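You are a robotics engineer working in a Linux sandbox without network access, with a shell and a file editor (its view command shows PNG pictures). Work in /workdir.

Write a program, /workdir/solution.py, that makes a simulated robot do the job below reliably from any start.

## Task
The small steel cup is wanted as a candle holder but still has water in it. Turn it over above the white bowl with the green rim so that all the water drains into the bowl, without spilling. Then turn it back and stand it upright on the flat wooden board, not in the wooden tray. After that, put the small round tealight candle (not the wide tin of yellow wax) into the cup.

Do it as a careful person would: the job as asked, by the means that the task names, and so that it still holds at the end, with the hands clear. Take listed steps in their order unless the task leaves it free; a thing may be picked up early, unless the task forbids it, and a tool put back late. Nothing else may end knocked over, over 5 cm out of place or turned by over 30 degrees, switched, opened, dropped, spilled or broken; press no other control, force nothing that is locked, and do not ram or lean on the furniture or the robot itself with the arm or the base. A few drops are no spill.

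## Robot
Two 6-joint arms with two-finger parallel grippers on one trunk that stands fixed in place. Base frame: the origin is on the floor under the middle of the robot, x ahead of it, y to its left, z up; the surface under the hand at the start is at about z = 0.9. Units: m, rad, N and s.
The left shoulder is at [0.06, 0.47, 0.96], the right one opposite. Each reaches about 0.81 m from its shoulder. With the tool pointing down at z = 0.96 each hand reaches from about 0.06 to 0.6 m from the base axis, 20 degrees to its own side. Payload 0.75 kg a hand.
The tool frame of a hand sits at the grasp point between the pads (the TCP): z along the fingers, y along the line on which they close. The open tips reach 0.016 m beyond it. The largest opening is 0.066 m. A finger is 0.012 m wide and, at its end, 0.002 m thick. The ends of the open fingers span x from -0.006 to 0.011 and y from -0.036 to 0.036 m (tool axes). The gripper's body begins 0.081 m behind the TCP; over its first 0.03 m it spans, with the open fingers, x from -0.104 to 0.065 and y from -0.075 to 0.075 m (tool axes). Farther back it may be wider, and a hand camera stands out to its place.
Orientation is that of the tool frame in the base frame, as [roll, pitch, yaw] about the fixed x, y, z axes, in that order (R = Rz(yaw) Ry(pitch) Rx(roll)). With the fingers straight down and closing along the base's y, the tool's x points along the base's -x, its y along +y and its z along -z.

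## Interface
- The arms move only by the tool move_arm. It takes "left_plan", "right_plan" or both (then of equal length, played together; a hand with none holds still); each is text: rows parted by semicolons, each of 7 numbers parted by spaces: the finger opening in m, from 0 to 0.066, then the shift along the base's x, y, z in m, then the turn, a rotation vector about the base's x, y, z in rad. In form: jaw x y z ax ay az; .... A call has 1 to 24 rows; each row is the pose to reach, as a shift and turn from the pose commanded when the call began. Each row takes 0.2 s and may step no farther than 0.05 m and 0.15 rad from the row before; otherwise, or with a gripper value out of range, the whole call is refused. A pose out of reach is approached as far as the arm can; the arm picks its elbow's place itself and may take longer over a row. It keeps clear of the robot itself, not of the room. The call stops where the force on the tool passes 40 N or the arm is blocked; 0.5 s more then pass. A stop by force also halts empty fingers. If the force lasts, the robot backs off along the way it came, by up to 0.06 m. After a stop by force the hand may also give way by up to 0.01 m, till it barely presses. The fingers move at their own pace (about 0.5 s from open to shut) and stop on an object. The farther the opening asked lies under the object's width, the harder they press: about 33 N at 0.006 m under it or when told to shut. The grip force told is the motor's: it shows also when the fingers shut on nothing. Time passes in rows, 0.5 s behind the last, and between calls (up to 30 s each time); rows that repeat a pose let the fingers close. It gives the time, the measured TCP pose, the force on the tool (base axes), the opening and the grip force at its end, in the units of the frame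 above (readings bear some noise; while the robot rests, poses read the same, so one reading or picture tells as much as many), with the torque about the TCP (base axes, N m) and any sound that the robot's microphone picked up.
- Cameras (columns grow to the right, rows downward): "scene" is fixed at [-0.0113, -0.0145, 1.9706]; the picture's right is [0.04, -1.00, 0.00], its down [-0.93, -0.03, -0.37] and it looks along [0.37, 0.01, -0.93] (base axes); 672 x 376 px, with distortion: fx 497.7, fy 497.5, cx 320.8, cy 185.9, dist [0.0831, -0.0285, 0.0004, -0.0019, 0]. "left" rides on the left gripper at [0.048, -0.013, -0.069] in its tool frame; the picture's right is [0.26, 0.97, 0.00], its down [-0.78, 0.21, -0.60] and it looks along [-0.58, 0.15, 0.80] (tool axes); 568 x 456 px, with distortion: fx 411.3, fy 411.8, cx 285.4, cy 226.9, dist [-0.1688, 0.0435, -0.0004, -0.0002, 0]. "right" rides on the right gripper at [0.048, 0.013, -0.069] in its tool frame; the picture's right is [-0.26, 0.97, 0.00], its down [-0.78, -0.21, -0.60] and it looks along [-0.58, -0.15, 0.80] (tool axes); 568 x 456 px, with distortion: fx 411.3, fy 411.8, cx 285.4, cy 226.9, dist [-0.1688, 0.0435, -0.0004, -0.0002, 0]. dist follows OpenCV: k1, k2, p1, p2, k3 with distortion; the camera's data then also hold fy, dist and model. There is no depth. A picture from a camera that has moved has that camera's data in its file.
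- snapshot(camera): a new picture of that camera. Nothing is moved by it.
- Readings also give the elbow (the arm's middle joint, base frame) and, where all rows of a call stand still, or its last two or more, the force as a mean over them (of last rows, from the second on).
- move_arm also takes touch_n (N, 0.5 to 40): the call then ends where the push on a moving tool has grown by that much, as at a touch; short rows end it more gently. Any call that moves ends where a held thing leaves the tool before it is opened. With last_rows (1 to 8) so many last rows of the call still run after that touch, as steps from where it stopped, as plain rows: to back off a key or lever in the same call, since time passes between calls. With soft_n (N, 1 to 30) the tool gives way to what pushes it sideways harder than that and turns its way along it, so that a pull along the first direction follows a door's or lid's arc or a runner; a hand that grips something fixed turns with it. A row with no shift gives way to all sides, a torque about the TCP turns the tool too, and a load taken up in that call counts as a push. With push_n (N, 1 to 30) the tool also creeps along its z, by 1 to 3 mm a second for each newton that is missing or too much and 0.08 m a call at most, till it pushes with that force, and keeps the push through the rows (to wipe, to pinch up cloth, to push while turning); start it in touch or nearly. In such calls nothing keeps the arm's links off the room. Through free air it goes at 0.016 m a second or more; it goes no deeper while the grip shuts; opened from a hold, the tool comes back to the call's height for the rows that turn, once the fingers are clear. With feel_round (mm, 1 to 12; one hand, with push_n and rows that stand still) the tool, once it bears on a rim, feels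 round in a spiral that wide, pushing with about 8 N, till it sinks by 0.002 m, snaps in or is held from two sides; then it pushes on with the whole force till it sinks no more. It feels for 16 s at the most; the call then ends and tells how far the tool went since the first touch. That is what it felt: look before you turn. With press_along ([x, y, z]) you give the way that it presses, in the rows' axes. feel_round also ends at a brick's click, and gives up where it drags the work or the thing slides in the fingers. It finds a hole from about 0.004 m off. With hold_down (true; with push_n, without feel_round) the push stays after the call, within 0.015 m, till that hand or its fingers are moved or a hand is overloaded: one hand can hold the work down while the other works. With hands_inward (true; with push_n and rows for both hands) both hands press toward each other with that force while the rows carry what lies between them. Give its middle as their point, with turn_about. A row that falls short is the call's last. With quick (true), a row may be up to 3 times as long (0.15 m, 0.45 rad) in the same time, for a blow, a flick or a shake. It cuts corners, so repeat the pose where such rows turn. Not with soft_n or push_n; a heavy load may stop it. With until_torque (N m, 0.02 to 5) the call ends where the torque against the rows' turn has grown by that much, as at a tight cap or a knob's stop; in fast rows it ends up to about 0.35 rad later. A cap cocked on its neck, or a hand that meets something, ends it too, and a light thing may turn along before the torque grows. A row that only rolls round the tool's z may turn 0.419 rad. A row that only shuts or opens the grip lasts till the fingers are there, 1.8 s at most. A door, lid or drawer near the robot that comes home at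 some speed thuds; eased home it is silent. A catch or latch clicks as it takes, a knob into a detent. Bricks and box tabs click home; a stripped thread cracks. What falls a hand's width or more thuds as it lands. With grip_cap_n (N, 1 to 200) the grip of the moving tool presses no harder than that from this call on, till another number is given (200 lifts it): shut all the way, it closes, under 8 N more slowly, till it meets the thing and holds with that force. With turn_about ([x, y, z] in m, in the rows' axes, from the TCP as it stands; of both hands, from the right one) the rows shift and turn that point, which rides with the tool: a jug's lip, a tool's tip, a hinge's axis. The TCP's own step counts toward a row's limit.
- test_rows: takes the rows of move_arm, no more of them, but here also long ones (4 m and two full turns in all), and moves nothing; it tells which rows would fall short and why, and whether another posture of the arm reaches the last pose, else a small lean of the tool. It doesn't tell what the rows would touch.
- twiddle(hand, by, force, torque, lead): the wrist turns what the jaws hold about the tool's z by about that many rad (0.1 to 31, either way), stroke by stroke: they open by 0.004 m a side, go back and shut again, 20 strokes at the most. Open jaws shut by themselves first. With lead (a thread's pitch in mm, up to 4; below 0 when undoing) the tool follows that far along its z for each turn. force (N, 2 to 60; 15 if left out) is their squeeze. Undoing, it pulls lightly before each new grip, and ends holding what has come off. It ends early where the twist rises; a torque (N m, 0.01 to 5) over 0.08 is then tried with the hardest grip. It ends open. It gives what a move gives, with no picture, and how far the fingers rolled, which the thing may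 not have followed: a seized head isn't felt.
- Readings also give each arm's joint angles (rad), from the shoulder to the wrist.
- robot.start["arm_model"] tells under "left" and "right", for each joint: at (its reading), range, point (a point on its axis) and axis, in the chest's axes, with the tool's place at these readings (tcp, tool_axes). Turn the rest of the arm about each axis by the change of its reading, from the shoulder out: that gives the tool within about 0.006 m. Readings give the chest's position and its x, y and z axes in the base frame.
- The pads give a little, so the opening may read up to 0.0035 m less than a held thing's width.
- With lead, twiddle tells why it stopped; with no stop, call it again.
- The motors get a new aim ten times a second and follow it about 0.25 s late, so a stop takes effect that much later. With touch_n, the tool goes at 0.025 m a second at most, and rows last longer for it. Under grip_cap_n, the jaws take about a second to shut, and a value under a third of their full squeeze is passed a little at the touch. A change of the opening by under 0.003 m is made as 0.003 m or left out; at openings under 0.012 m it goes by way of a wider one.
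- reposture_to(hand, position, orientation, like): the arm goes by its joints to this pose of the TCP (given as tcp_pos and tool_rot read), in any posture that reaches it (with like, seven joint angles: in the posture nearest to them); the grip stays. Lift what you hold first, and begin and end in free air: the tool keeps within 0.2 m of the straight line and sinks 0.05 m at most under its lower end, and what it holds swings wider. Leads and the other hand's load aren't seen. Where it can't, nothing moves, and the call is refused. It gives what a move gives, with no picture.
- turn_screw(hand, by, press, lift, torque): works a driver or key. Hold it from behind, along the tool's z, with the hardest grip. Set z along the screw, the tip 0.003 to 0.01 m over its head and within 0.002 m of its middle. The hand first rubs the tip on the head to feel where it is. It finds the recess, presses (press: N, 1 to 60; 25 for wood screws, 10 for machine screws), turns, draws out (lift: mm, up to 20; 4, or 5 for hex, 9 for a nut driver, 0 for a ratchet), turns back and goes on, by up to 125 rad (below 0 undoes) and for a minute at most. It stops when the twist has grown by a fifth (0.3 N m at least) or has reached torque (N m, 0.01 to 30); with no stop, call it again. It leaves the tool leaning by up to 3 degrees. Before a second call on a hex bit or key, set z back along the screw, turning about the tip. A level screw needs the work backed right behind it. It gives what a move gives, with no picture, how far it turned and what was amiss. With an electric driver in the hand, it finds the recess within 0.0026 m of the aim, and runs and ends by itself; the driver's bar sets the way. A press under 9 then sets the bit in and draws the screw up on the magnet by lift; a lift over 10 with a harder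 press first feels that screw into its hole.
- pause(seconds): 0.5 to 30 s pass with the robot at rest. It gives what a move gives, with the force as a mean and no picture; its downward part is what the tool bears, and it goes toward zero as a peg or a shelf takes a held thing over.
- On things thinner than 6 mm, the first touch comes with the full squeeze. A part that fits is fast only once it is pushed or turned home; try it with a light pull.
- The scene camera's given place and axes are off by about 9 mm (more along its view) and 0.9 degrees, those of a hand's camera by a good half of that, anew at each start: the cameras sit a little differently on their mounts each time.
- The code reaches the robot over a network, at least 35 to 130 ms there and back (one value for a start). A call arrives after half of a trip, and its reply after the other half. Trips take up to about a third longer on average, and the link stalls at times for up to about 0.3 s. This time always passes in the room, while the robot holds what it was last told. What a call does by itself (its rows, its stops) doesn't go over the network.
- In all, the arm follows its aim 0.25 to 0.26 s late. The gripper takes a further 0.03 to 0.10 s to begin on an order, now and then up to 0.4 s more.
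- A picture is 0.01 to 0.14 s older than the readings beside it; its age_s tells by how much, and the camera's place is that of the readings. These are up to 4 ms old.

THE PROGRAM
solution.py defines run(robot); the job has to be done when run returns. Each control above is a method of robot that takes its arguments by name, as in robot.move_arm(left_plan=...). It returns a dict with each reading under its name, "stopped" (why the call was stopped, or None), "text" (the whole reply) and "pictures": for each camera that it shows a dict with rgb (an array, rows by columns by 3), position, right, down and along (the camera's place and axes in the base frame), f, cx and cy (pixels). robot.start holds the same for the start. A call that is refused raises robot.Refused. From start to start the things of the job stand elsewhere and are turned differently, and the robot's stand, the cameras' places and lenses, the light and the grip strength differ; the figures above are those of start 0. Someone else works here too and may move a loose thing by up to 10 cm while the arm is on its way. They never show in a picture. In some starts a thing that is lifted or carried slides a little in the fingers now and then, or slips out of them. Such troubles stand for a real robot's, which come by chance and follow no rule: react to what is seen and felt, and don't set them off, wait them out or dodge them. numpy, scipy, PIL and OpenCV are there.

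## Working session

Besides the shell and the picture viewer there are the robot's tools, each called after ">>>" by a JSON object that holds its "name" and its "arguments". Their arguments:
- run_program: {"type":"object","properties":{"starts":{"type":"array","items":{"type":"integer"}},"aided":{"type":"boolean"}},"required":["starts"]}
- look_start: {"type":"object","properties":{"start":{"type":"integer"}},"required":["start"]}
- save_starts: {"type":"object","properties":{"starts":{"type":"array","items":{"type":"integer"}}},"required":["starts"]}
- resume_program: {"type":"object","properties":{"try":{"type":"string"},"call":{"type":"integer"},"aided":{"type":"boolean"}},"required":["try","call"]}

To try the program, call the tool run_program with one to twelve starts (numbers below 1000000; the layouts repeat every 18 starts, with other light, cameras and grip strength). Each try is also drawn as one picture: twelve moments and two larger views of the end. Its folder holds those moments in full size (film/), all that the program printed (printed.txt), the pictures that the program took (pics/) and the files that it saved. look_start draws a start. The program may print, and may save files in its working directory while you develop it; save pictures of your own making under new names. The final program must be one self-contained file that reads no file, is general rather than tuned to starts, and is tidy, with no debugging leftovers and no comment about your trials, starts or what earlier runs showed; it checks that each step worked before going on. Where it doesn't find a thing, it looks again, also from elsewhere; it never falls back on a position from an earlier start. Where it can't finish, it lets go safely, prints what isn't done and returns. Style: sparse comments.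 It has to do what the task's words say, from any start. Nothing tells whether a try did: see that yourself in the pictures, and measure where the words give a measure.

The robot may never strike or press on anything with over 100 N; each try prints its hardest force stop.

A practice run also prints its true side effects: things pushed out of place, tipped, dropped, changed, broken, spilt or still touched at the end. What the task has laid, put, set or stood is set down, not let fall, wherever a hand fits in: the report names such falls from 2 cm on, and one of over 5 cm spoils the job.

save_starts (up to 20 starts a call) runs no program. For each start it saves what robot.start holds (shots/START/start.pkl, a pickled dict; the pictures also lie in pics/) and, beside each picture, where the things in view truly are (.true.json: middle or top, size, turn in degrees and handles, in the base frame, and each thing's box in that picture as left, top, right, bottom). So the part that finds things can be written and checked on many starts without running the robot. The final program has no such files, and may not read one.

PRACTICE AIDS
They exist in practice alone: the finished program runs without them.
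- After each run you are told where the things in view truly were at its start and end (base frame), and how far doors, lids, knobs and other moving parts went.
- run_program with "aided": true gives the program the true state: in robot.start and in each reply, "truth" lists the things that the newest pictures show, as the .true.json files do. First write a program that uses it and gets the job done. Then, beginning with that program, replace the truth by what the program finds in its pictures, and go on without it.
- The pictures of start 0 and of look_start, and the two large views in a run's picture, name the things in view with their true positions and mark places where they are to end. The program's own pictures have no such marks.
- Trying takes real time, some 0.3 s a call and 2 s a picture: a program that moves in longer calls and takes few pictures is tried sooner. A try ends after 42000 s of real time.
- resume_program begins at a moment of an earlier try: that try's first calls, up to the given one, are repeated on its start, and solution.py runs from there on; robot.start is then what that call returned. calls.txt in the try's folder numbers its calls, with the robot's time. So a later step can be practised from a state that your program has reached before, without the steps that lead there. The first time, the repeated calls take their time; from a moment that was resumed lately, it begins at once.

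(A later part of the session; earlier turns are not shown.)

View /tmp/m0.png

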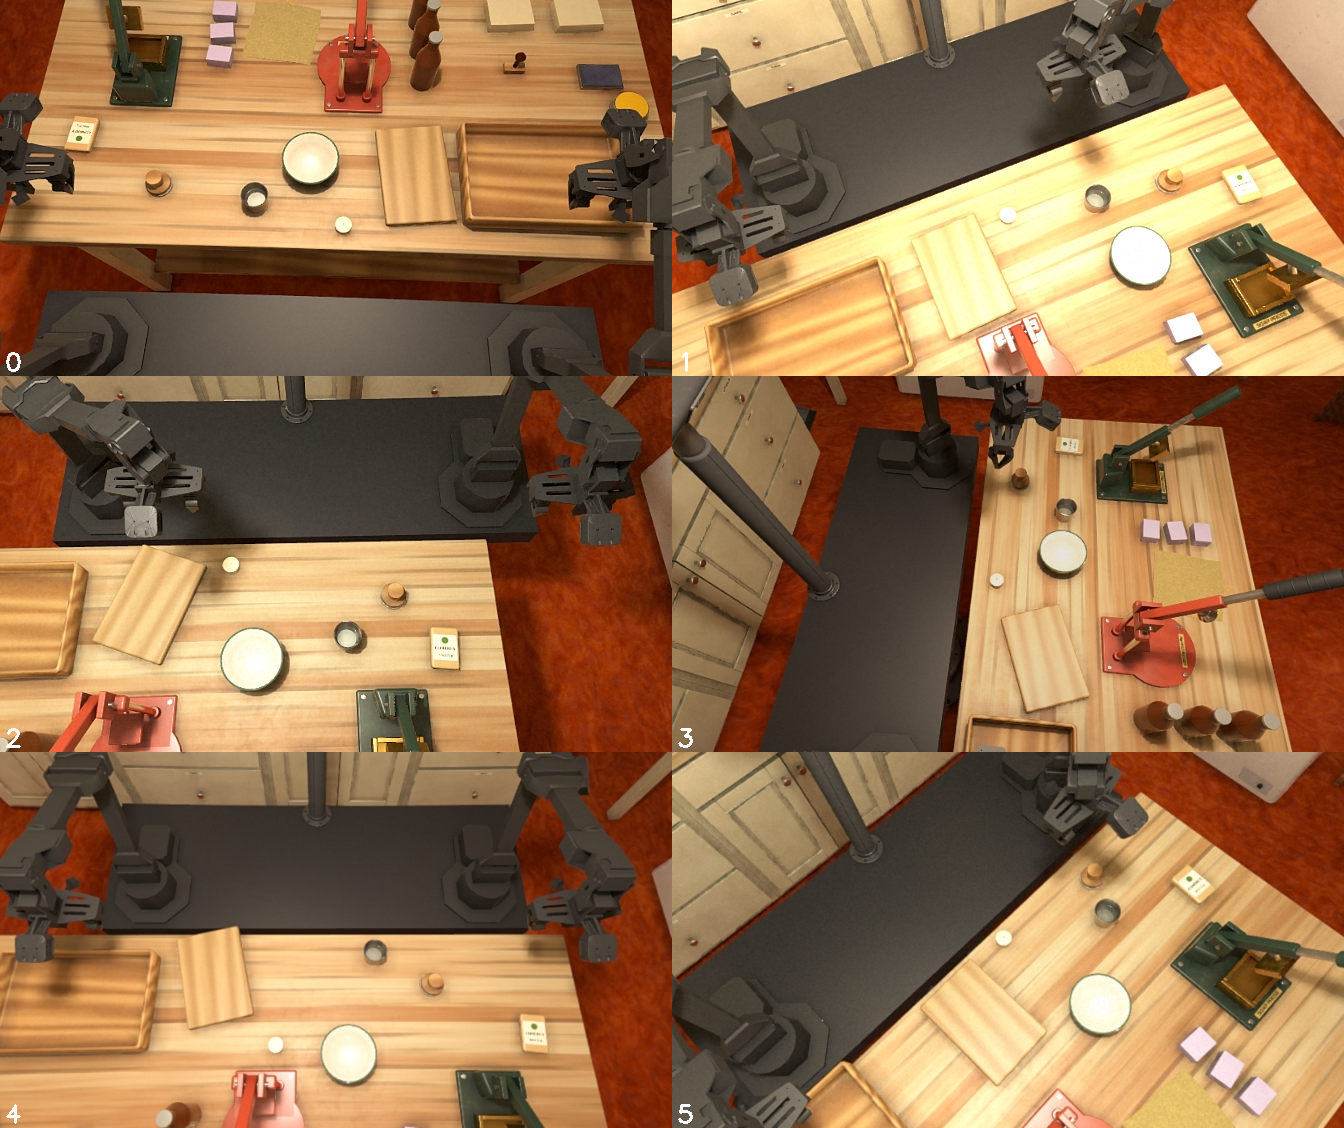

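View /tmp/m1.png

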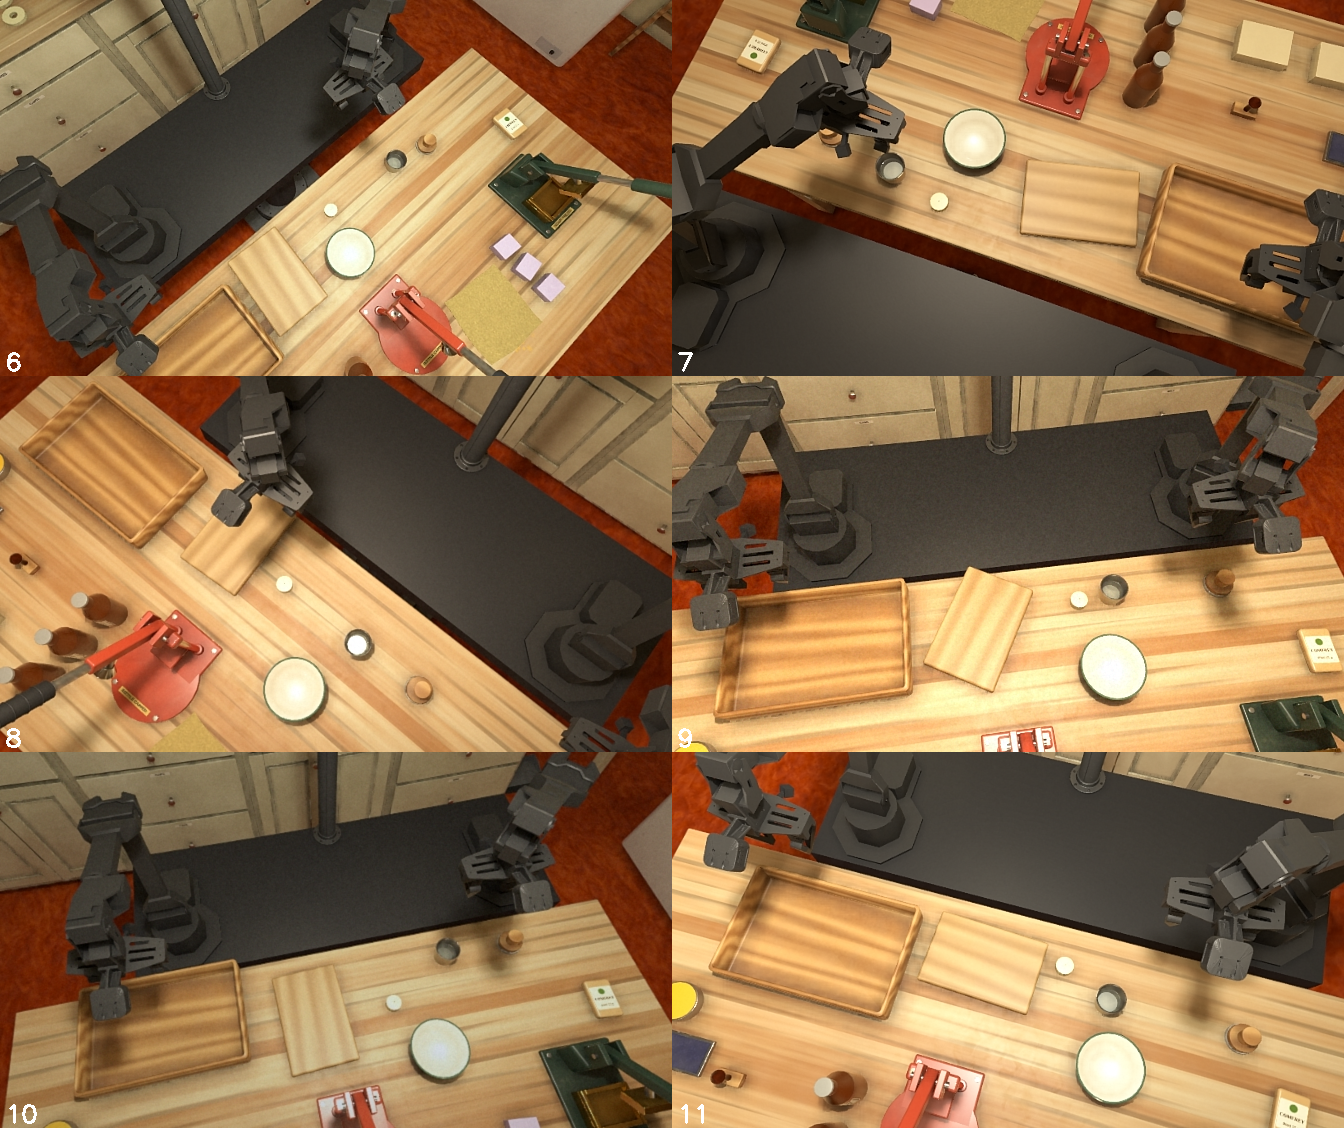

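View /tmp/m2.png

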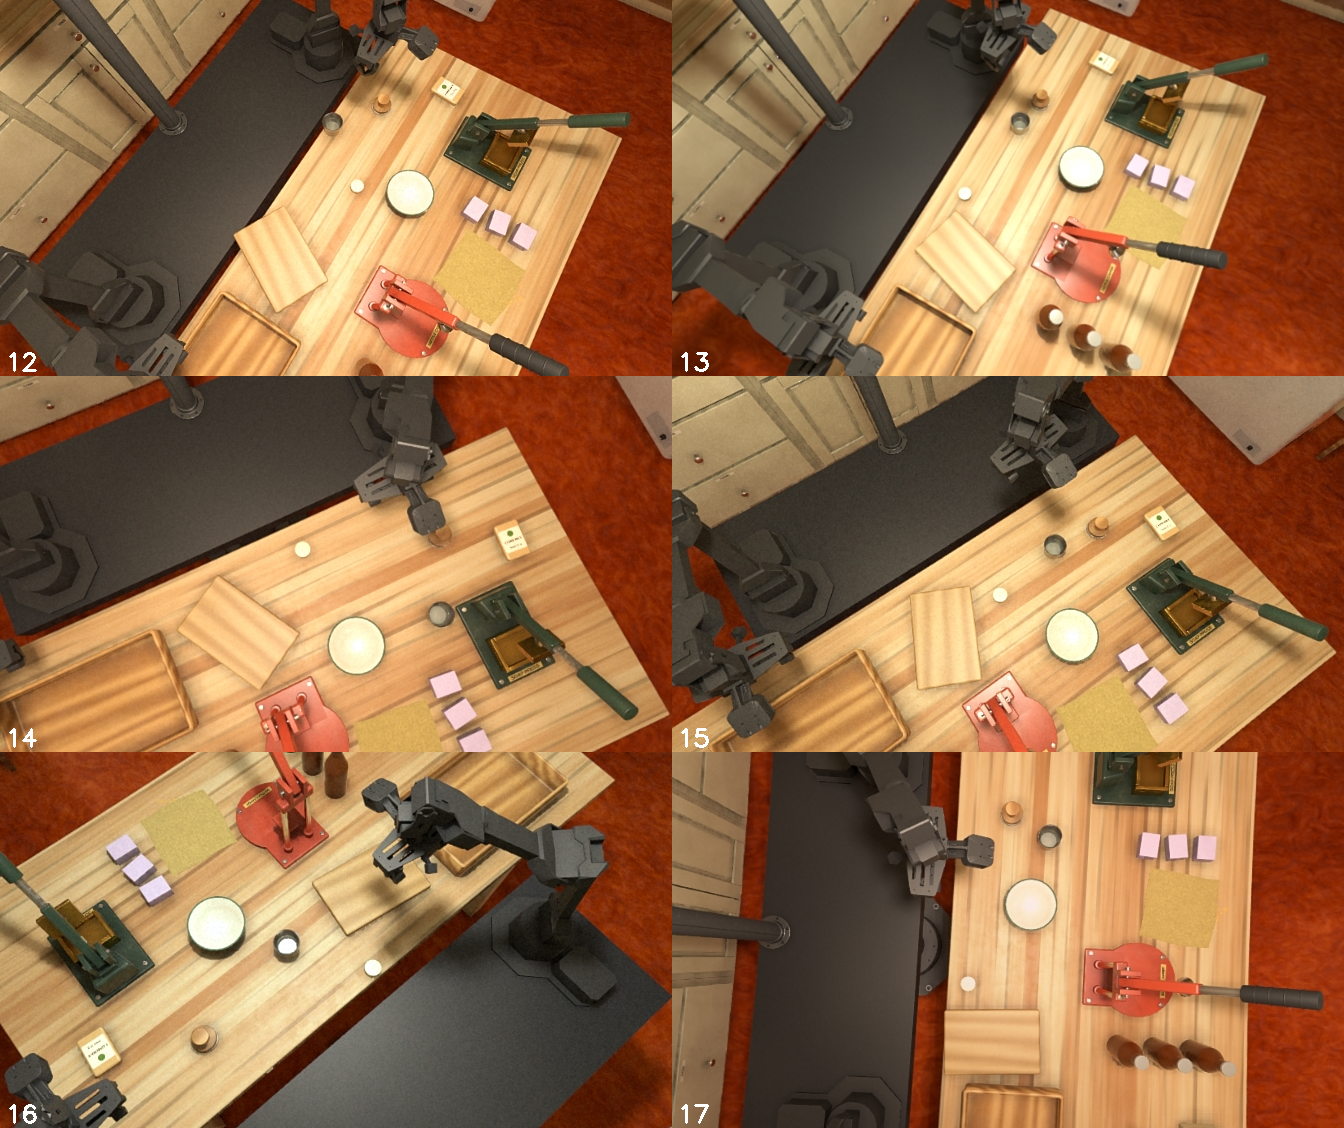

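```bash
cd /workdir; python3 -c "
import json,pickle,numpy as np,cv2
ims=[]
for s,c in [(1,'left'),(3,'left'),(7,'left'),(9,'left'),(2,'right'),(16,'right')]:
    d=pickle.load(open(f'shots/{s}/start.pkl','rb'))
    im=d['pictures'][c]['rgb'][:,:,::-1].copy()
    print(s,d[c+'_tool_rot'],d[c+'_joint angles'],{k:v for k,v in d['pictures'][c].items() if k!='rgb'})
    cv2.putText(im,str(s),(5,30),0,0.8,(255,255,255),2)
    ims.append(im)
cv2.imwrite(f'/tmp/m0.png',np.vstack([np.hstack(ims[3*i:3*i+3]) for i in range(2)]))
"
```

```text
1 [3.135, -0.003, -3.14] [1.038, 0.218, 0.0, 0.78, 0.002, 2.152, 1.038] {'position': array([0.2024, 0.1354, 1.2716]), 'right': array([-0.2563,  0.9666,  0.0063]), 'down': array([0.7778, 0.2023, 0.5951]), 'along': array([ 0.5739,  0.1574, -0.8037]), 'f': 411.3, 'cx': 285.4, 'cy': 226.9, 'fy': 411.8, 'dist': array([-0.1688,  0.0435, -0.0004, -0.0002,  0.    ]), 'model': 'radial', 'age_s': 0.029}
3 [3.136, -0.005, 3.14] [0.853, 0.042, 0.0, 1.025, 0.002, 2.084, 0.852] {'position': array([0.2311, 0.2068, 1.272 ]), 'right': array([-0.255 ,  0.9669,  0.0042]), 'down': array([0.7784, 0.2027, 0.5941]), 'along': array([ 0.5736,  0.1547, -0.8044]), 'f': 411.3, 'cx': 285.4, 'cy': 226.9, 'fy': 411.8, 'dist': array([-0.1688,  0.0435, -0.0004, -0.0002,  0.    ]), 'model': 'radial', 'age_s': 0.053}
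7 [3.133, -0.007, 3.14] [0.866, 0.215, 0.0, 0.789, 0.0, 2.149, 0.862] {'position': array([0.2548, 0.1723, 1.2709]), 'right': array([-0.2546,  0.967 ,  0.0119]), 'down': array([0.7801, 0.1981, 0.5935]), 'along': array([ 0.5715,  0.1603, -0.8047]), 'f': 411.3, 'cx': 285.4, 'cy': 226.9, 'fy': 411.8, 'dist': array([-0.1688,  0.0435, -0.0004, -0.0002,  0.    ]), 'model': 'radial', 'age_s': 0.03}
9 [3.135, -0.007, -3.14] [0.642, -0.059, 0.0, 1.147, 0.0, 2.065, 0.642] {'position': array([0.2572, 0.2733, 1.2721]), 'right': array([-0.2587,  0.966 ,  0.0079]), 'down': array([0.7788, 0.2037, 0.5932]), 'along': array([ 0.5715,  0.1596, -0.805 ]), 'f': 411.3, 'cx': 285.4, 'cy': 226.9, 'fy': 411.8, 'dist': array([-0.1688,  0.0435, -0.0004, -0.0002,  0.    ]), 'model': 'radial', 'age_s': 0.043}
2 [-3.133, -0.005, 3.141] [0.857, 0.065, 0.0, 0.997, 0.0, 2.091, 0.855] {'position': array([ 0.2345, -0.1998,  1.2714]), 'right': array([ 0.2555,  0.9667, -0.0098]), 'down': array([ 0.7793, -0.1999,  0.5938]), 'along': array([ 0.5721, -0.1594, -0.8045]), 'f': 411.3, 'cx': 285.4, 'cy': 226.9, 'fy': 411.8, 'dist': array([-0.1688,  0.0435, -0.0004, -0.0002,  0.    ]), 'model': 'radial', 'age_s': 0.029}
16 [-3.134, -0.005, -3.141] [0.864, 0.192, 0.0, 0.82, -0.002, 2.138, 0.862] {'position': array([ 0.2535, -0.1771,  1.2718]), 'right': array([ 0.256 ,  0.9667, -0.0075]), 'down': array([ 0.7776, -0.2014,  0.5957]), 'along': array([ 0.5743, -0.1583, -0.8032]), 'f': 411.3, 'cx': 285.4, 'cy': 226.9, 'fy': 411.8, 'dist': array([-0.1688,  0.0435, -0.0004, -0.0002,  0.    ]), 'model': 'radial', 'age_s': 0.033}
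```

View /tmp/m0.png

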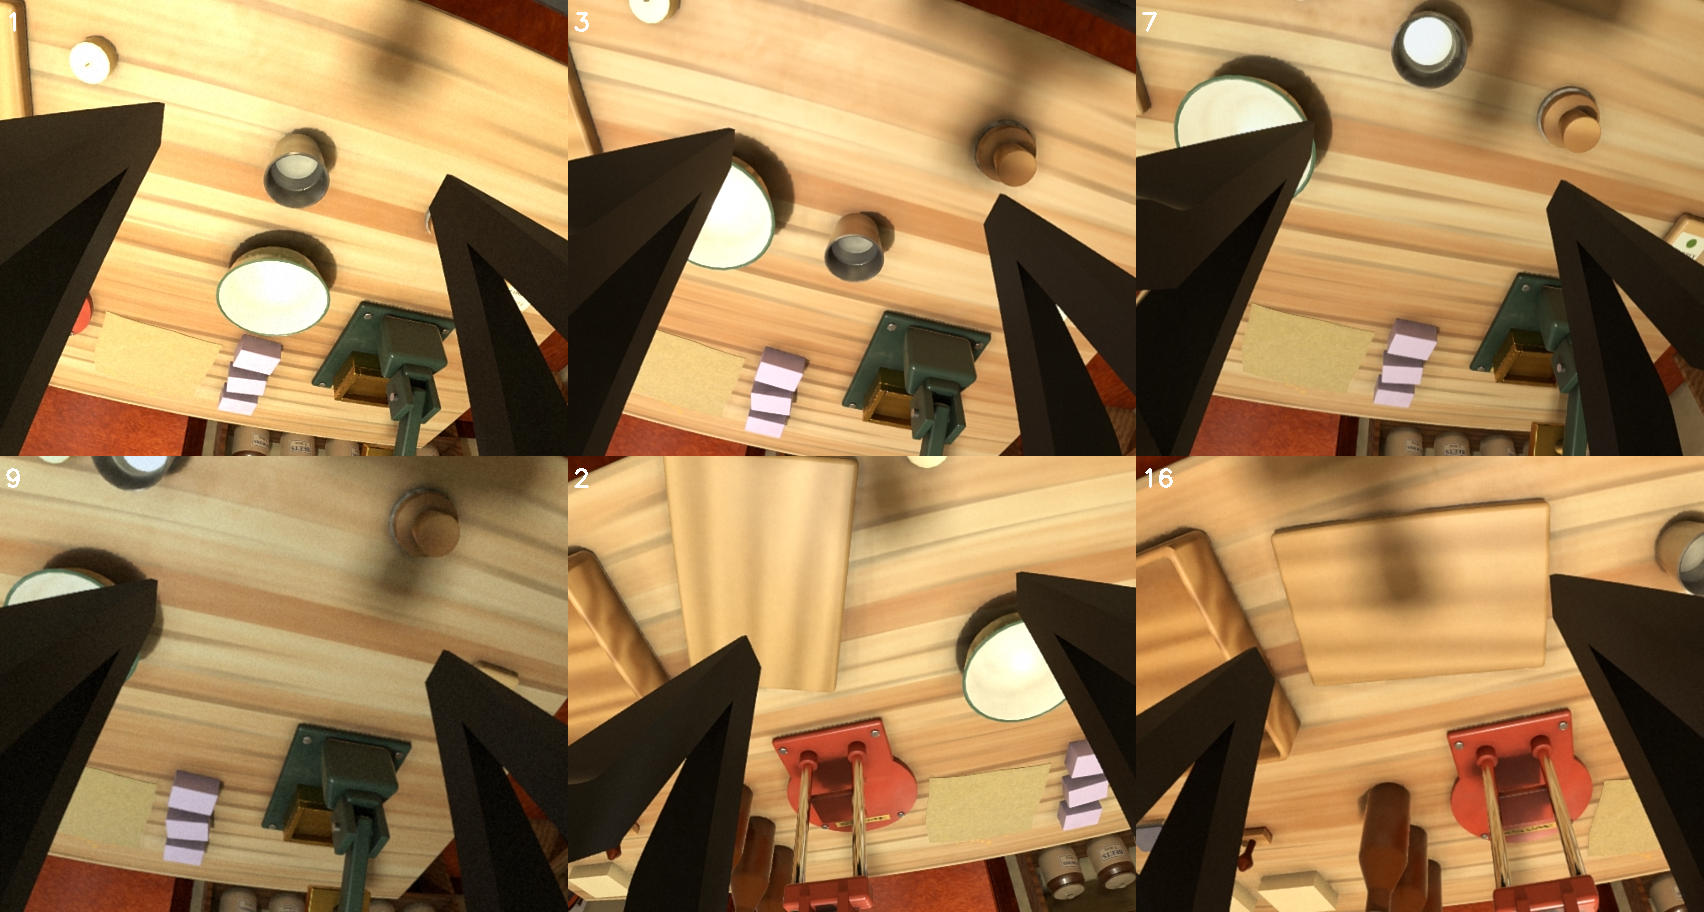

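```bash
mkdir -p /workdir/dev; cd /workdir; cat > solution.py <<'EOF'
import numpy as np, pickle, time
from scipy.spatial.transform import Rotation as Rot
SH={'left':np.array([0.06,0.47,0.96]),'right':np.array([0.06,-0.47,0.96])}
def radial(side,p,pitch,roll=0.0):
    d=np.array(p)[:2]-SH[side][:2]; az=np.arctan2(d[1],d[0])
    return (Rot.from_euler('z',az)*Rot.from_euler('y',np.pi/2+pitch)*Rot.from_euler('z',roll))
LOG=[]
class Arm:
    def __init__(s,robot,side):
        s.r=robot;s.side=side
        s.p=np.array(robot.start[side+'_tcp_pos']);s.R=Rot.from_euler('xyz',robot.start[side+'_tool_rot']);s.jaw=0.066
    def go(s,p,R,jaw=None,**kw):
        p=np.array(p,float)
        if jaw is not None:s.jaw=jaw
        dp=p-s.p;dr=(R*s.R.inv()).as_rotvec()
        n=int(max(np.linalg.norm(dp)/0.03,np.linalg.norm(dr)/0.12))+1
        rows=[np.r_[s.jaw,dp*(i+1)/n,dr*(i+1)/n] for i in range(n)]
        plan='; '.join(' '.join('%.5f'%v for v in r) for r in rows)
        t=time.time()
        o=s.r.move_arm(**{s.side+'_plan':plan},**kw)
        s.p=p;s.R=R
        s.rep(o,t)
        return o
    def rep(s,o,t):
        m=np.array(o[s.side+'_tcp_pos']);M=Rot.from_euler('xyz',o[s.side+'_tool_rot'])
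        print(s.side,'t',round(time.time()-t,2),'clock',o['clock'],'cmd',s.p.round(4),'err',((m-s.p)*1000).round(1),'rot',np.degrees((M*s.R.inv()).as_rotvec()).round(1),'q',o[s.side+'_joint angles'],'F',o[s.side+'_wrist_force'],o['stopped'],list(o['pictures']))
def run(robot):
    print([m for m in dir(robot) if not m.startswith('_')])
    L=Arm(robot,'left');Rr=Arm(robot,'right')
    def snap(c,tag):
        t=time.time()
        o=robot.snapshot(camera=c); print('snap',tag,time.time()-t,list(o.keys()) if not LOG else '')
        LOG.append((tag,c,{k:v for k,v in o.items()})); return o
    o=robot.test_rows(left_plan='0.066 0.8 0 0 0 0 0'); print(o['text'])
    p=[0.36,0.17,1.05]
    o=L.go(p,radial('left',p,np.pi/2)); print(o['text'])
    snap('left','cup top')
    p=[0.375,0.148,0.99]
    o=L.go(p,radial('left',p,np.pi/2)); snap('left','cup top close')
    p=[0.33,0.195,1.0]
    o=L.go(p,radial('left',p,np.radians(45))); snap('left','cup 45')
    snap('scene','s')
    p=[0.33,0.05,1.12]
    o=L.go(p,radial('left',p,np.radians(10)));  snap('left','h')
    p=[0.322,-0.08,1.05]
    o=Rr.go(p,radial('right',p,np.radians(90))); snap('right','tealight');snap('left','other');snap('scene','s')
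    p=[0.36,-0.12,1.1]
    o=Rr.go(p,radial('right',p,np.radians(90),np.radians(-20)),0.038); snap('right','tealight');snap('left','other')
    o=Rr.go(p,radial('right',p,np.radians(90),np.radians(70)),0.038); snap('left','other');snap('scene','s')
    o=robot.reposture_to(hand='left',position=[0.33,0.2,1.1],orientation=list(radial('left',[0.33,0.2,1.1],0.7).as_euler('xyz'))); print(o['text'])
    pickle.dump(LOG,open('log.pkl','wb'))
EOF
```

```text
(no output)
```

>>> {"name": "run_program", "arguments": {"starts": [0], "aided": true}}

```text
start 0: the program ran to its end; ended at 19 s after 21 calls; force stops 0; side effects: none; picture: runs/002_start0/film.png
truly, at the start (base frame, m): steel cup middle [0.375, 0.148, 0.925], turned 165.0 degrees; soup bowl middle [0.467, 0.028, 0.928], turned -8.0 degrees; dry cheese board middle [0.452, -0.213, 0.91], turned 6.0 degrees; tealight middle [0.322, -0.05, 0.91], turned -126.0 degrees; felt waxing pad middle [0.41, 0.374, 0.925], turned 97.0 degrees; market tray middle [0.45, -0.496, 0.93], turned 90.0 degrees; comfrey packet middle [0.53, 0.57, 0.909], turned 86.0 degrees
truly, at the end (base frame, m): steel cup middle [0.375, 0.148, 0.925], turned 165.0 degrees; soup bowl middle [0.467, 0.028, 0.928], turned -8.0 degrees; dry cheese board middle [0.452, -0.213, 0.91], turned 6.0 degrees; tealight middle [0.322, -0.05, 0.91], turned -126.0 degrees; felt waxing pad middle [0.41, 0.374, 0.925], turned 97.0 degrees; cider bottle middle [0.71, -0.24, 0.988], turned 92.0 degrees; bottle capper lever middle [0.753, -0.07, 1.244], turned to -0.0 degrees (shut 0.0, open 53.0); market tray middle [0.45, -0.496, 0.93], turned 90.0 degrees
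truly, parts that move: bottle capper lever turns from 0 (shut) to 53 (open) degrees: -0 at the start, -0 to -0 on the way, -0 at the end
rque: [0.02, -0.23, 0.03]
right_grip_width: 0.066
right_gripper_force: 0.1
right_joint angles: [0.0, -0.337, 0.0, 1.583, -0.002, 1.901, 0.0]
right_elbow: [0.0169, -0.47, 1.263]
left joints allow a turn about the tool's z of: [2.967, -2.967]
chest position: [0.0, 0.0, 0.9599]
chest axes: [[1.0, 0.0, 0.0], [0.0, 1.0, 0.0], [0.0, 0.0, 1.0]]
snap cup top 0.8615808486938477 ['stopped', 'text', 'taken', 'truth', 'pictures']
left t 2.3 clock 4.3 cmd [0.375 0.148 0.99 ] err [-0.7  2.3  2.6] rot [-0.3 -0.1  0.3] q [0.794, 0.314, 0.0, 1.372, 0.002, 1.45, 0.002] F [1.6, -1.1, 5.2] None []
snap cup top close 0.6906719207763672 
left t 3.86 clock 6.4 cmd [0.33  0.195 1.   ] err [ 0.1  0.1 -8. ] rot [1.2 0.8 0.2] q [0.799, -0.272, 0.0, 2.285, -0.023, 0.368, 0.024] F [9.4, -8.6, 1.4] None []
snap cup 45 1.2207615375518799 
snap s 0.6222803592681885 
left t 3.06 clock 8.3 cmd [0.33 0.05 1.12] err [ -1.7  58.4 -49.1] rot [10.5  8.5  4.3] q [0.934, -0.229, 0.0, 2.194, -0.101, 0.016, 0.12] F [-7.5, 9.6, -1.4] None []
snap h 0.9848215579986572 
right t 6.06 clock 11.9 cmd [ 0.322 -0.08   1.05 ] err [-0.1 -3.  -2.4] rot [ 0.   0.1 -0.3] q [0.976, 0.391, 0.0, 1.072, 0.002, 1.681, 0.002] F [-11.6, -18.2, -8.8] None []
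snap tealight 0.8421103954315186 
snap other 0.6974740028381348 
snap s 0.6170110702514648 
right t 2.51 clock 13.4 cmd [ 0.36 -0.12  1.1 ] err [-1.6  0.5 -2.7] rot [ 0.1  0.2 -0.2] q [0.864, 0.405, 0.0, 0.88, 0.003, 1.859, -0.344] F [-15.1, -17.8, -13.9] None []
snap tealight 0.7003445625305176 
snap other 0.7191879749298096 
right t 6.37 clock 17.2 cmd [ 0.36 -0.12  1.1 ] err [-0.1 -0.4 -2. ] rot [-0.8 -0.   0.1] q [0.866, 0.415, 0.0, 0.859, -0.009, 1.876, 1.22] F [-8.7, -12.2, -7.7] None []
snap other 0.9284851551055908 
snap s 0.6302933692932129 
clock: 19.0
left_tcp_pos: [0.3308, 0.198, 1.0838]
left_tool_rot: [3.138, 0.834, 2.354]
left_wrist_force: [1.3, -3.1, -8.6]
left_wrist_torque: [-0.16, -0.23, 0.02]
left_grip_width: 0.066
left_gripper_force: 0.1
left_joint angles: [0.791, -0.398, 0.0, 2.107, -0.009, 0.599, 0.009]
left_elbow: [0.0169, 0.5142, 1.2601]
right_tcp_pos: [0.3599, -0.1202, 1.098]
right_tool_rot: [-3.129, 0.005, 2.781]
right_wrist_force: [-8.9, -10.4, -6.5]
right_wrist_torque: [0.14, -0.07, 0.04]
right_grip_width: 0.038
right_gripper_force: 0.0
right_joint angles: [0.866, 0.417, 0.0, 0.859, -0.009, 1.876, 1.223]
right_elbow: [0.1739, -0.3361, 1.21]
chest position: [0.0, 0.0, 0.9599]
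chest axes: [[1.0, 0.0, 0.0], [0.0, 1.0, 0.0], [0.0, 0.0, 1.0]]
```

```bash
cd /workdir; ls -R runs/002_start0; head -50 runs/002_start0/printed.txt; cat runs/002_start0/calls.txt | cut -c1-200
```

```text
runs/002_start0:
calls.txt
film
film.png
log.pkl
pics
printed.txt
solution.py

runs/002_start0/film:
00_0s.png
01_6s.png
02_6s.png
03_7s.png
04_12s.png
05_12s.png
06_12s.png
07_12s.png
08_17s.png
09_17s.png
10_17s.png
11_19s.png

runs/002_start0/pics:
000_left.json
000_left.png
000_right.json
000_right.png
000_scene.json
000_scene.png
003_left.json
003_left.png
005_left.json
005_left.png
008_left.json
008_left.png
009_scene.json
009_scene.png
011_left.json
011_left.png
014_right.json
014_right.png
015_left.json
015_left.png
016_scene.json
016_scene.png
018_right.json
018_right.png
019_left.json
019_left.png
022_left.json
022_left.png
023_scene.json
023_scene.png
['Refused', 'start']
left hand would fall short: row 1 (row 1: joint 5 at its end (1 is at the shoulder); short by 0.587 m and 0.0 rad; no clear posture reaches the last pose from here)
left t 5.76 clock 2.9 cmd [0.36 0.17 1.05] err [-3.1  3.  -1.6] rot [0.3 0.4 0.3] q [0.784, 0.215, 0.0, 1.332, 0.002, 1.606, 0.003] F [-11.1, 11.1, -7.6] None []
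clock: 2.9
left_tcp_pos: [0.3569, 0.173, 1.0484]
left_tool_rot: [-3.14, -0.009, 2.362]
left_wrist_force: [-11.1, 11.1, -7.6]
left_wrist_torque: [-0.11, -0.07, 0.02]
left_grip_width: 0.066
left_gripper_force: 0.1
left_joint angles: [0.784, 0.215, 0.0, 1.332, 0.002, 1.606, 0.003]
left_elbow: [0.1459, 0.3841, 1.2411]
right_tcp_pos: [0.3004, -0.4706, 1.1586]
right_tool_rot: [-3.14, -0.005, 3.14]
right_wrist_force: [-0.6, 1.1, -2.3]
right_wrist_torque: [0.02, -0.23, 0.03]
right_grip_width: 0.066
right_gripper_force: 0.1
right_joint angles: [0.0, -0.337, 0.0, 1.583, -0.002, 1.901, 0.0]
right_elbow: [0.0169, -0.47, 1.263]
left joints allow a turn about the tool's z of: [2.967, -2.967]
chest position: [0.0, 0.0, 0.9599]
chest axes: [[1.0, 0.0, 0.0], [0.0, 1.0, 0.0], [0.0, 0.0, 1.0]]
snap cup top 0.8615808486938477 ['stopped', 'text', 'taken', 'truth', 'pictures']
left t 2.3 clock 4.3 cmd [0.375 0.148 0.99 ] err [-0.7  2.3  2.6] rot [-0.3 -0.1  0.3] q [0.794, 0.314, 0.0, 1.372, 0.002, 1.45, 0.002] F [1.6, -1.1, 5.2] None []
snap cup top close 0.6906719207763672 
left t 3.86 clock 6.4 cmd [0.33  0.195 1.   ] err [ 0.1  0.1 -8. ] rot [1.2 0.8 0.2] q [0.799, -0.272, 0.0, 2.285, -0.023, 0.368, 0.024] F [9.4, -8.6, 1.4] None []
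snap cup 45 1.2207615375518799 
snap s 0.6222803592681885 
left t 3.06 clock 8.3 cmd [0.33 0.05 1.12] err [ -1.7  58.4 -49.1] rot [10.5  8.5  4.3] q [0.934, -0.229, 0.0, 2.194, -0.101, 0.016, 0.12] F [-7.5, 9.6, -1.4] None []
snap h 0.9848215579986572 
right t 6.06 clock 11.9 cmd [ 0.322 -0.08   1.05 ] err [-0.1 -3.  -2.4] rot [ 0.   0.1 -0.3] q [0.976, 0.391, 0.0, 1.072, 0.002, 1.681, 0.002] F [-11.6, -18.2, -8.8] None []
snap tealight 0.8421103954315186 
snap other 0.6974740028381348 
snap s 0.6170110702514648 
right t 2.51 clock 13.4 cmd [ 0.36 -0.12  1.1 ] err [-1.6  0.5 -2.7] rot [ 0.1  0.2 -0.2] q [0.864, 0.405, 0.0, 0.88, 0.003, 1.859, -0.344] F [-15.1, -17.8, -13.9] None []
snap tealight 0.7003445625305176 
snap other 0.7191879749298096 
right t 6.37 clock 17.2 cmd [ 0.36 -0.12  1.1 ] err [-0.1 -0.4 -2. ] rot [-0.8 -0.   0.1] q [0.866, 0.415, 0.0, 0.859, -0.009, 1.876, 1.22] F [-8.7, -12.2, -7.7] None []
snap other 0.9284851551055908 
snap s 0.6302933692932129 
clock: 19.0
left_tcp_pos: [0.3308, 0.198, 1.0838]
left_tool_rot: [3.138, 0.834, 2.354]
left_wrist_force: [1.3, -3.1, -8.6]
left_wrist_torque: [-0.16, -0.23, 0.02]
left_grip_width: 0.066
left_gripper_force: 0.1
left_joint angles: [0.791, -0.398, 0.0, 2.107, -0.009, 0.599, 0.009]
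left_elbow: [0.0169, 0.5142, 1.2601]
1 0.1 s test_rows
2 2.9 s move_arm
3 3.0 s snapshot
4 4.3 s move_arm
5 4.4 s snapshot
6 6.4 s move_arm
7 6.5 s snapshot
8 6.7 s snapshot
9 8.3 s move_arm
10 8.4 s snapshot
11 11.9 s move_arm
12 12.0 s snapshot
13 12.1 s snapshot
14 12.2 s snapshot
15 13.4 s move_arm
16 13.6 s snapshot
17 13.7 s snapshot
18 17.2 s move_arm
19 17.4 s snapshot
20 17.5 s snapshot
21 19.0 s reposture_to
```

View /workdir/runs/002_start0/film.png

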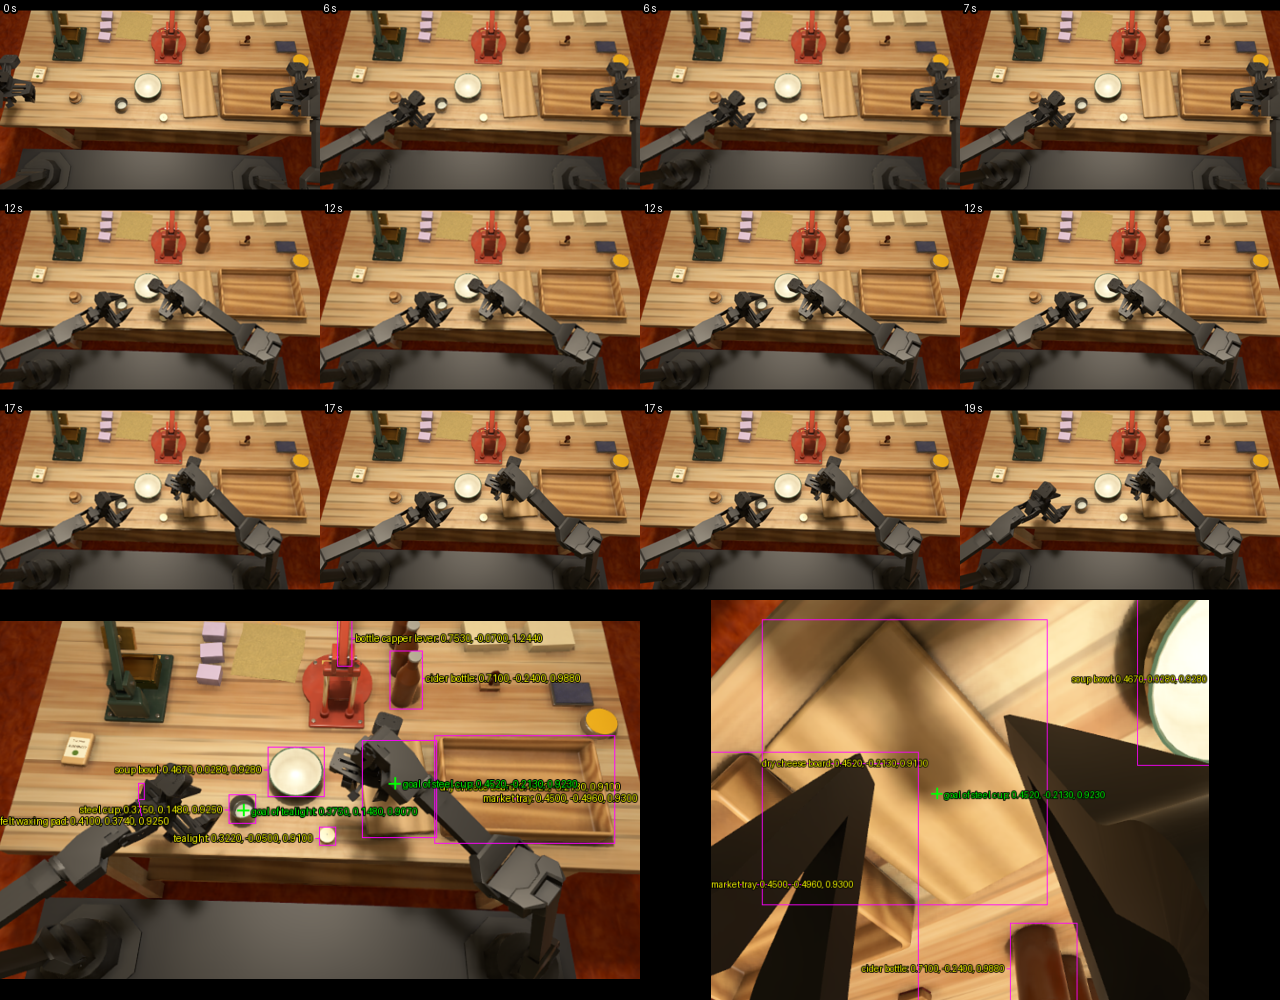

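```bash
cd /workdir; cat > dev/mont.py <<'EOF'
import sys,cv2,numpy as np,os
out=sys.argv[1]; cols=int(sys.argv[2]); sc=float(sys.argv[3]); fs=sys.argv[4:]
ims=[]
for f in fs:
    im=cv2.imread(f); im=cv2.resize(im,None,fx=sc,fy=sc,interpolation=cv2.INTER_AREA if sc<1 else cv2.INTER_CUBIC)
    cv2.putText(im,os.path.basename(f)[:-4],(4,14),0,0.45,(0,255,255),1); ims.append(im)
H=max(i.shape[0] for i in ims);W=max(i.shape[1] for i in ims)
ims=[cv2.copyMakeBorder(i,0,H-i.shape[0],0,W-i.shape[1],0) for i in ims]
while len(ims)%cols: ims.append(np.zeros_like(ims[0]))
cv2.imwrite(out,np.vstack([np.hstack(ims[i:i+cols]) for i in range(0,len(ims),cols)]))
EOF
P=runs/002_start0/pics; python3 dev/mont.py /tmp/m0.png 3 1 $P/003_left.png $P/005_left.png $P/008_left.png $P/014_right.png $P/018_right.png $P/022_left.png
```

```text
(no output)
```

View /tmp/m0.png

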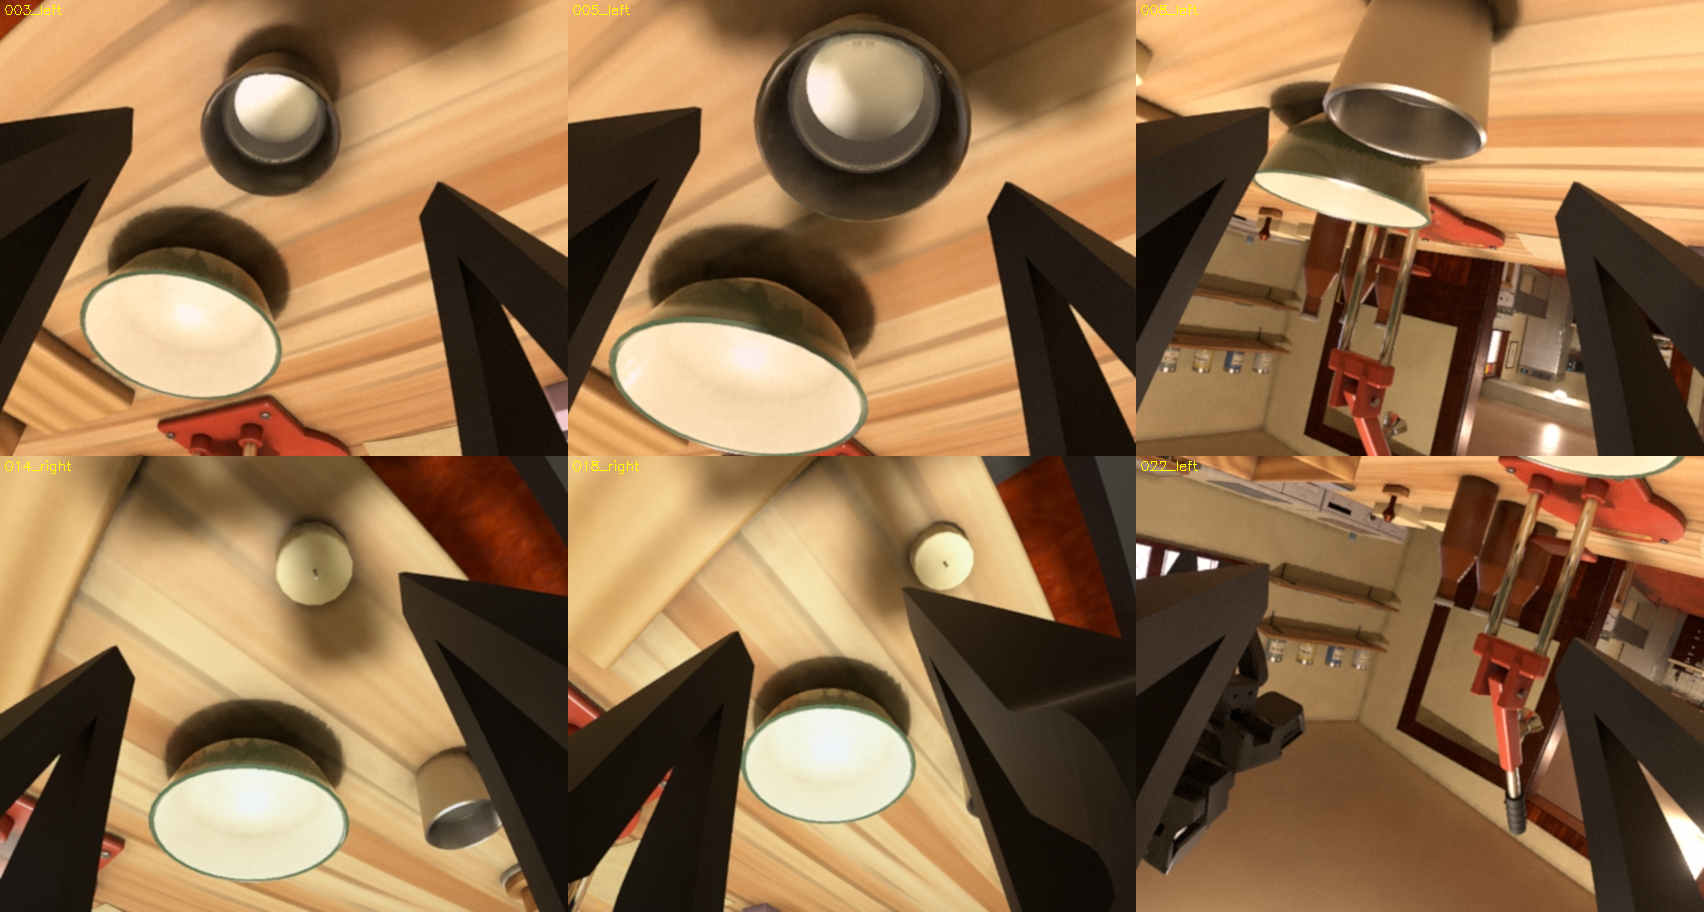

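```bash
cd /workdir; cat > dev/geo.py <<'EOF'
import numpy as np,cv2,pickle,json
from scipy.spatial.transform import Rotation as Rot
from scipy.optimize import least_squares
def KD(p): return np.array([[p['f'],0,p['cx']],[0,p.get('fy',p['f']),p['cy']],[0,0,1.]]),np.array(p['dist'],float)
def axes(p):
    M=np.array([p['right'],p['down'],p['along']]).T
    u,_,v=np.linalg.svd(M); return u@v
def proj(p,X,R=None,t=None):
    R=axes(p) if R is None else R; t=np.array(p['position']) if t is None else t
    K,D=KD(p); Xc=(np.atleast_2d(X)-t)@R
    return cv2.projectPoints(Xc,np.zeros(3),np.zeros(3),K,D)[0][:,0]
def rays(p,uv):
    K,D=KD(p); n=cv2.undistortPointsIter(np.array(uv,float).reshape(-1,1,2),K,D,None,None,(3,50,1e-9))[:,0]
    return np.c_[n,np.ones(len(n))]
def circ(c,r,n=72):
    a=np.linspace(0,2*np.pi,n,endpoint=False); return np.array(c)+r*np.c_[np.cos(a),np.sin(a),0*a]
EOF
python3 - <<'EOF'
import sys; sys.path.insert(0,'/workdir/dev')
from geo import *
L=pickle.load(open('/workdir/runs/002_start0/log.pkl','rb'))
print(L[0][2]['text'],L[0][2]['taken'])
ims=[]
for tag,c,o in L:
    if tag not in('cup top','cup top close','cup 45','tealight'): continue
    p=o['pictures'][c]; im=p['rgb'][:,:,::-1].copy()
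    for cc,r in [((0.375,0.148,0.95),0.03),((0.375,0.148,0.9),0.024),((0.467,0.028,0.956),0.064),((0.322,-0.05,0.915),0.019)]:
        for u in proj(p,circ(cc,r)): cv2.circle(im,(int(u[0]),int(u[1])),1,(255,0,0),-1)
    ims.append(im)
p=L[2][2]['pictures']['left']
cv2.imwrite('/tmp/m1.png',cv2.resize(p['rgb'][0:200,150:420,::-1],None,fx=4,fy=4,interpolation=cv2.INTER_CUBIC))
ims.append(ims[0]*0)
cv2.imwrite('/tmp/m0.png',np.vstack([np.hstack(ims[:3]),np.hstack(ims[3:6])]))
EOF
```

```text
taken 
```

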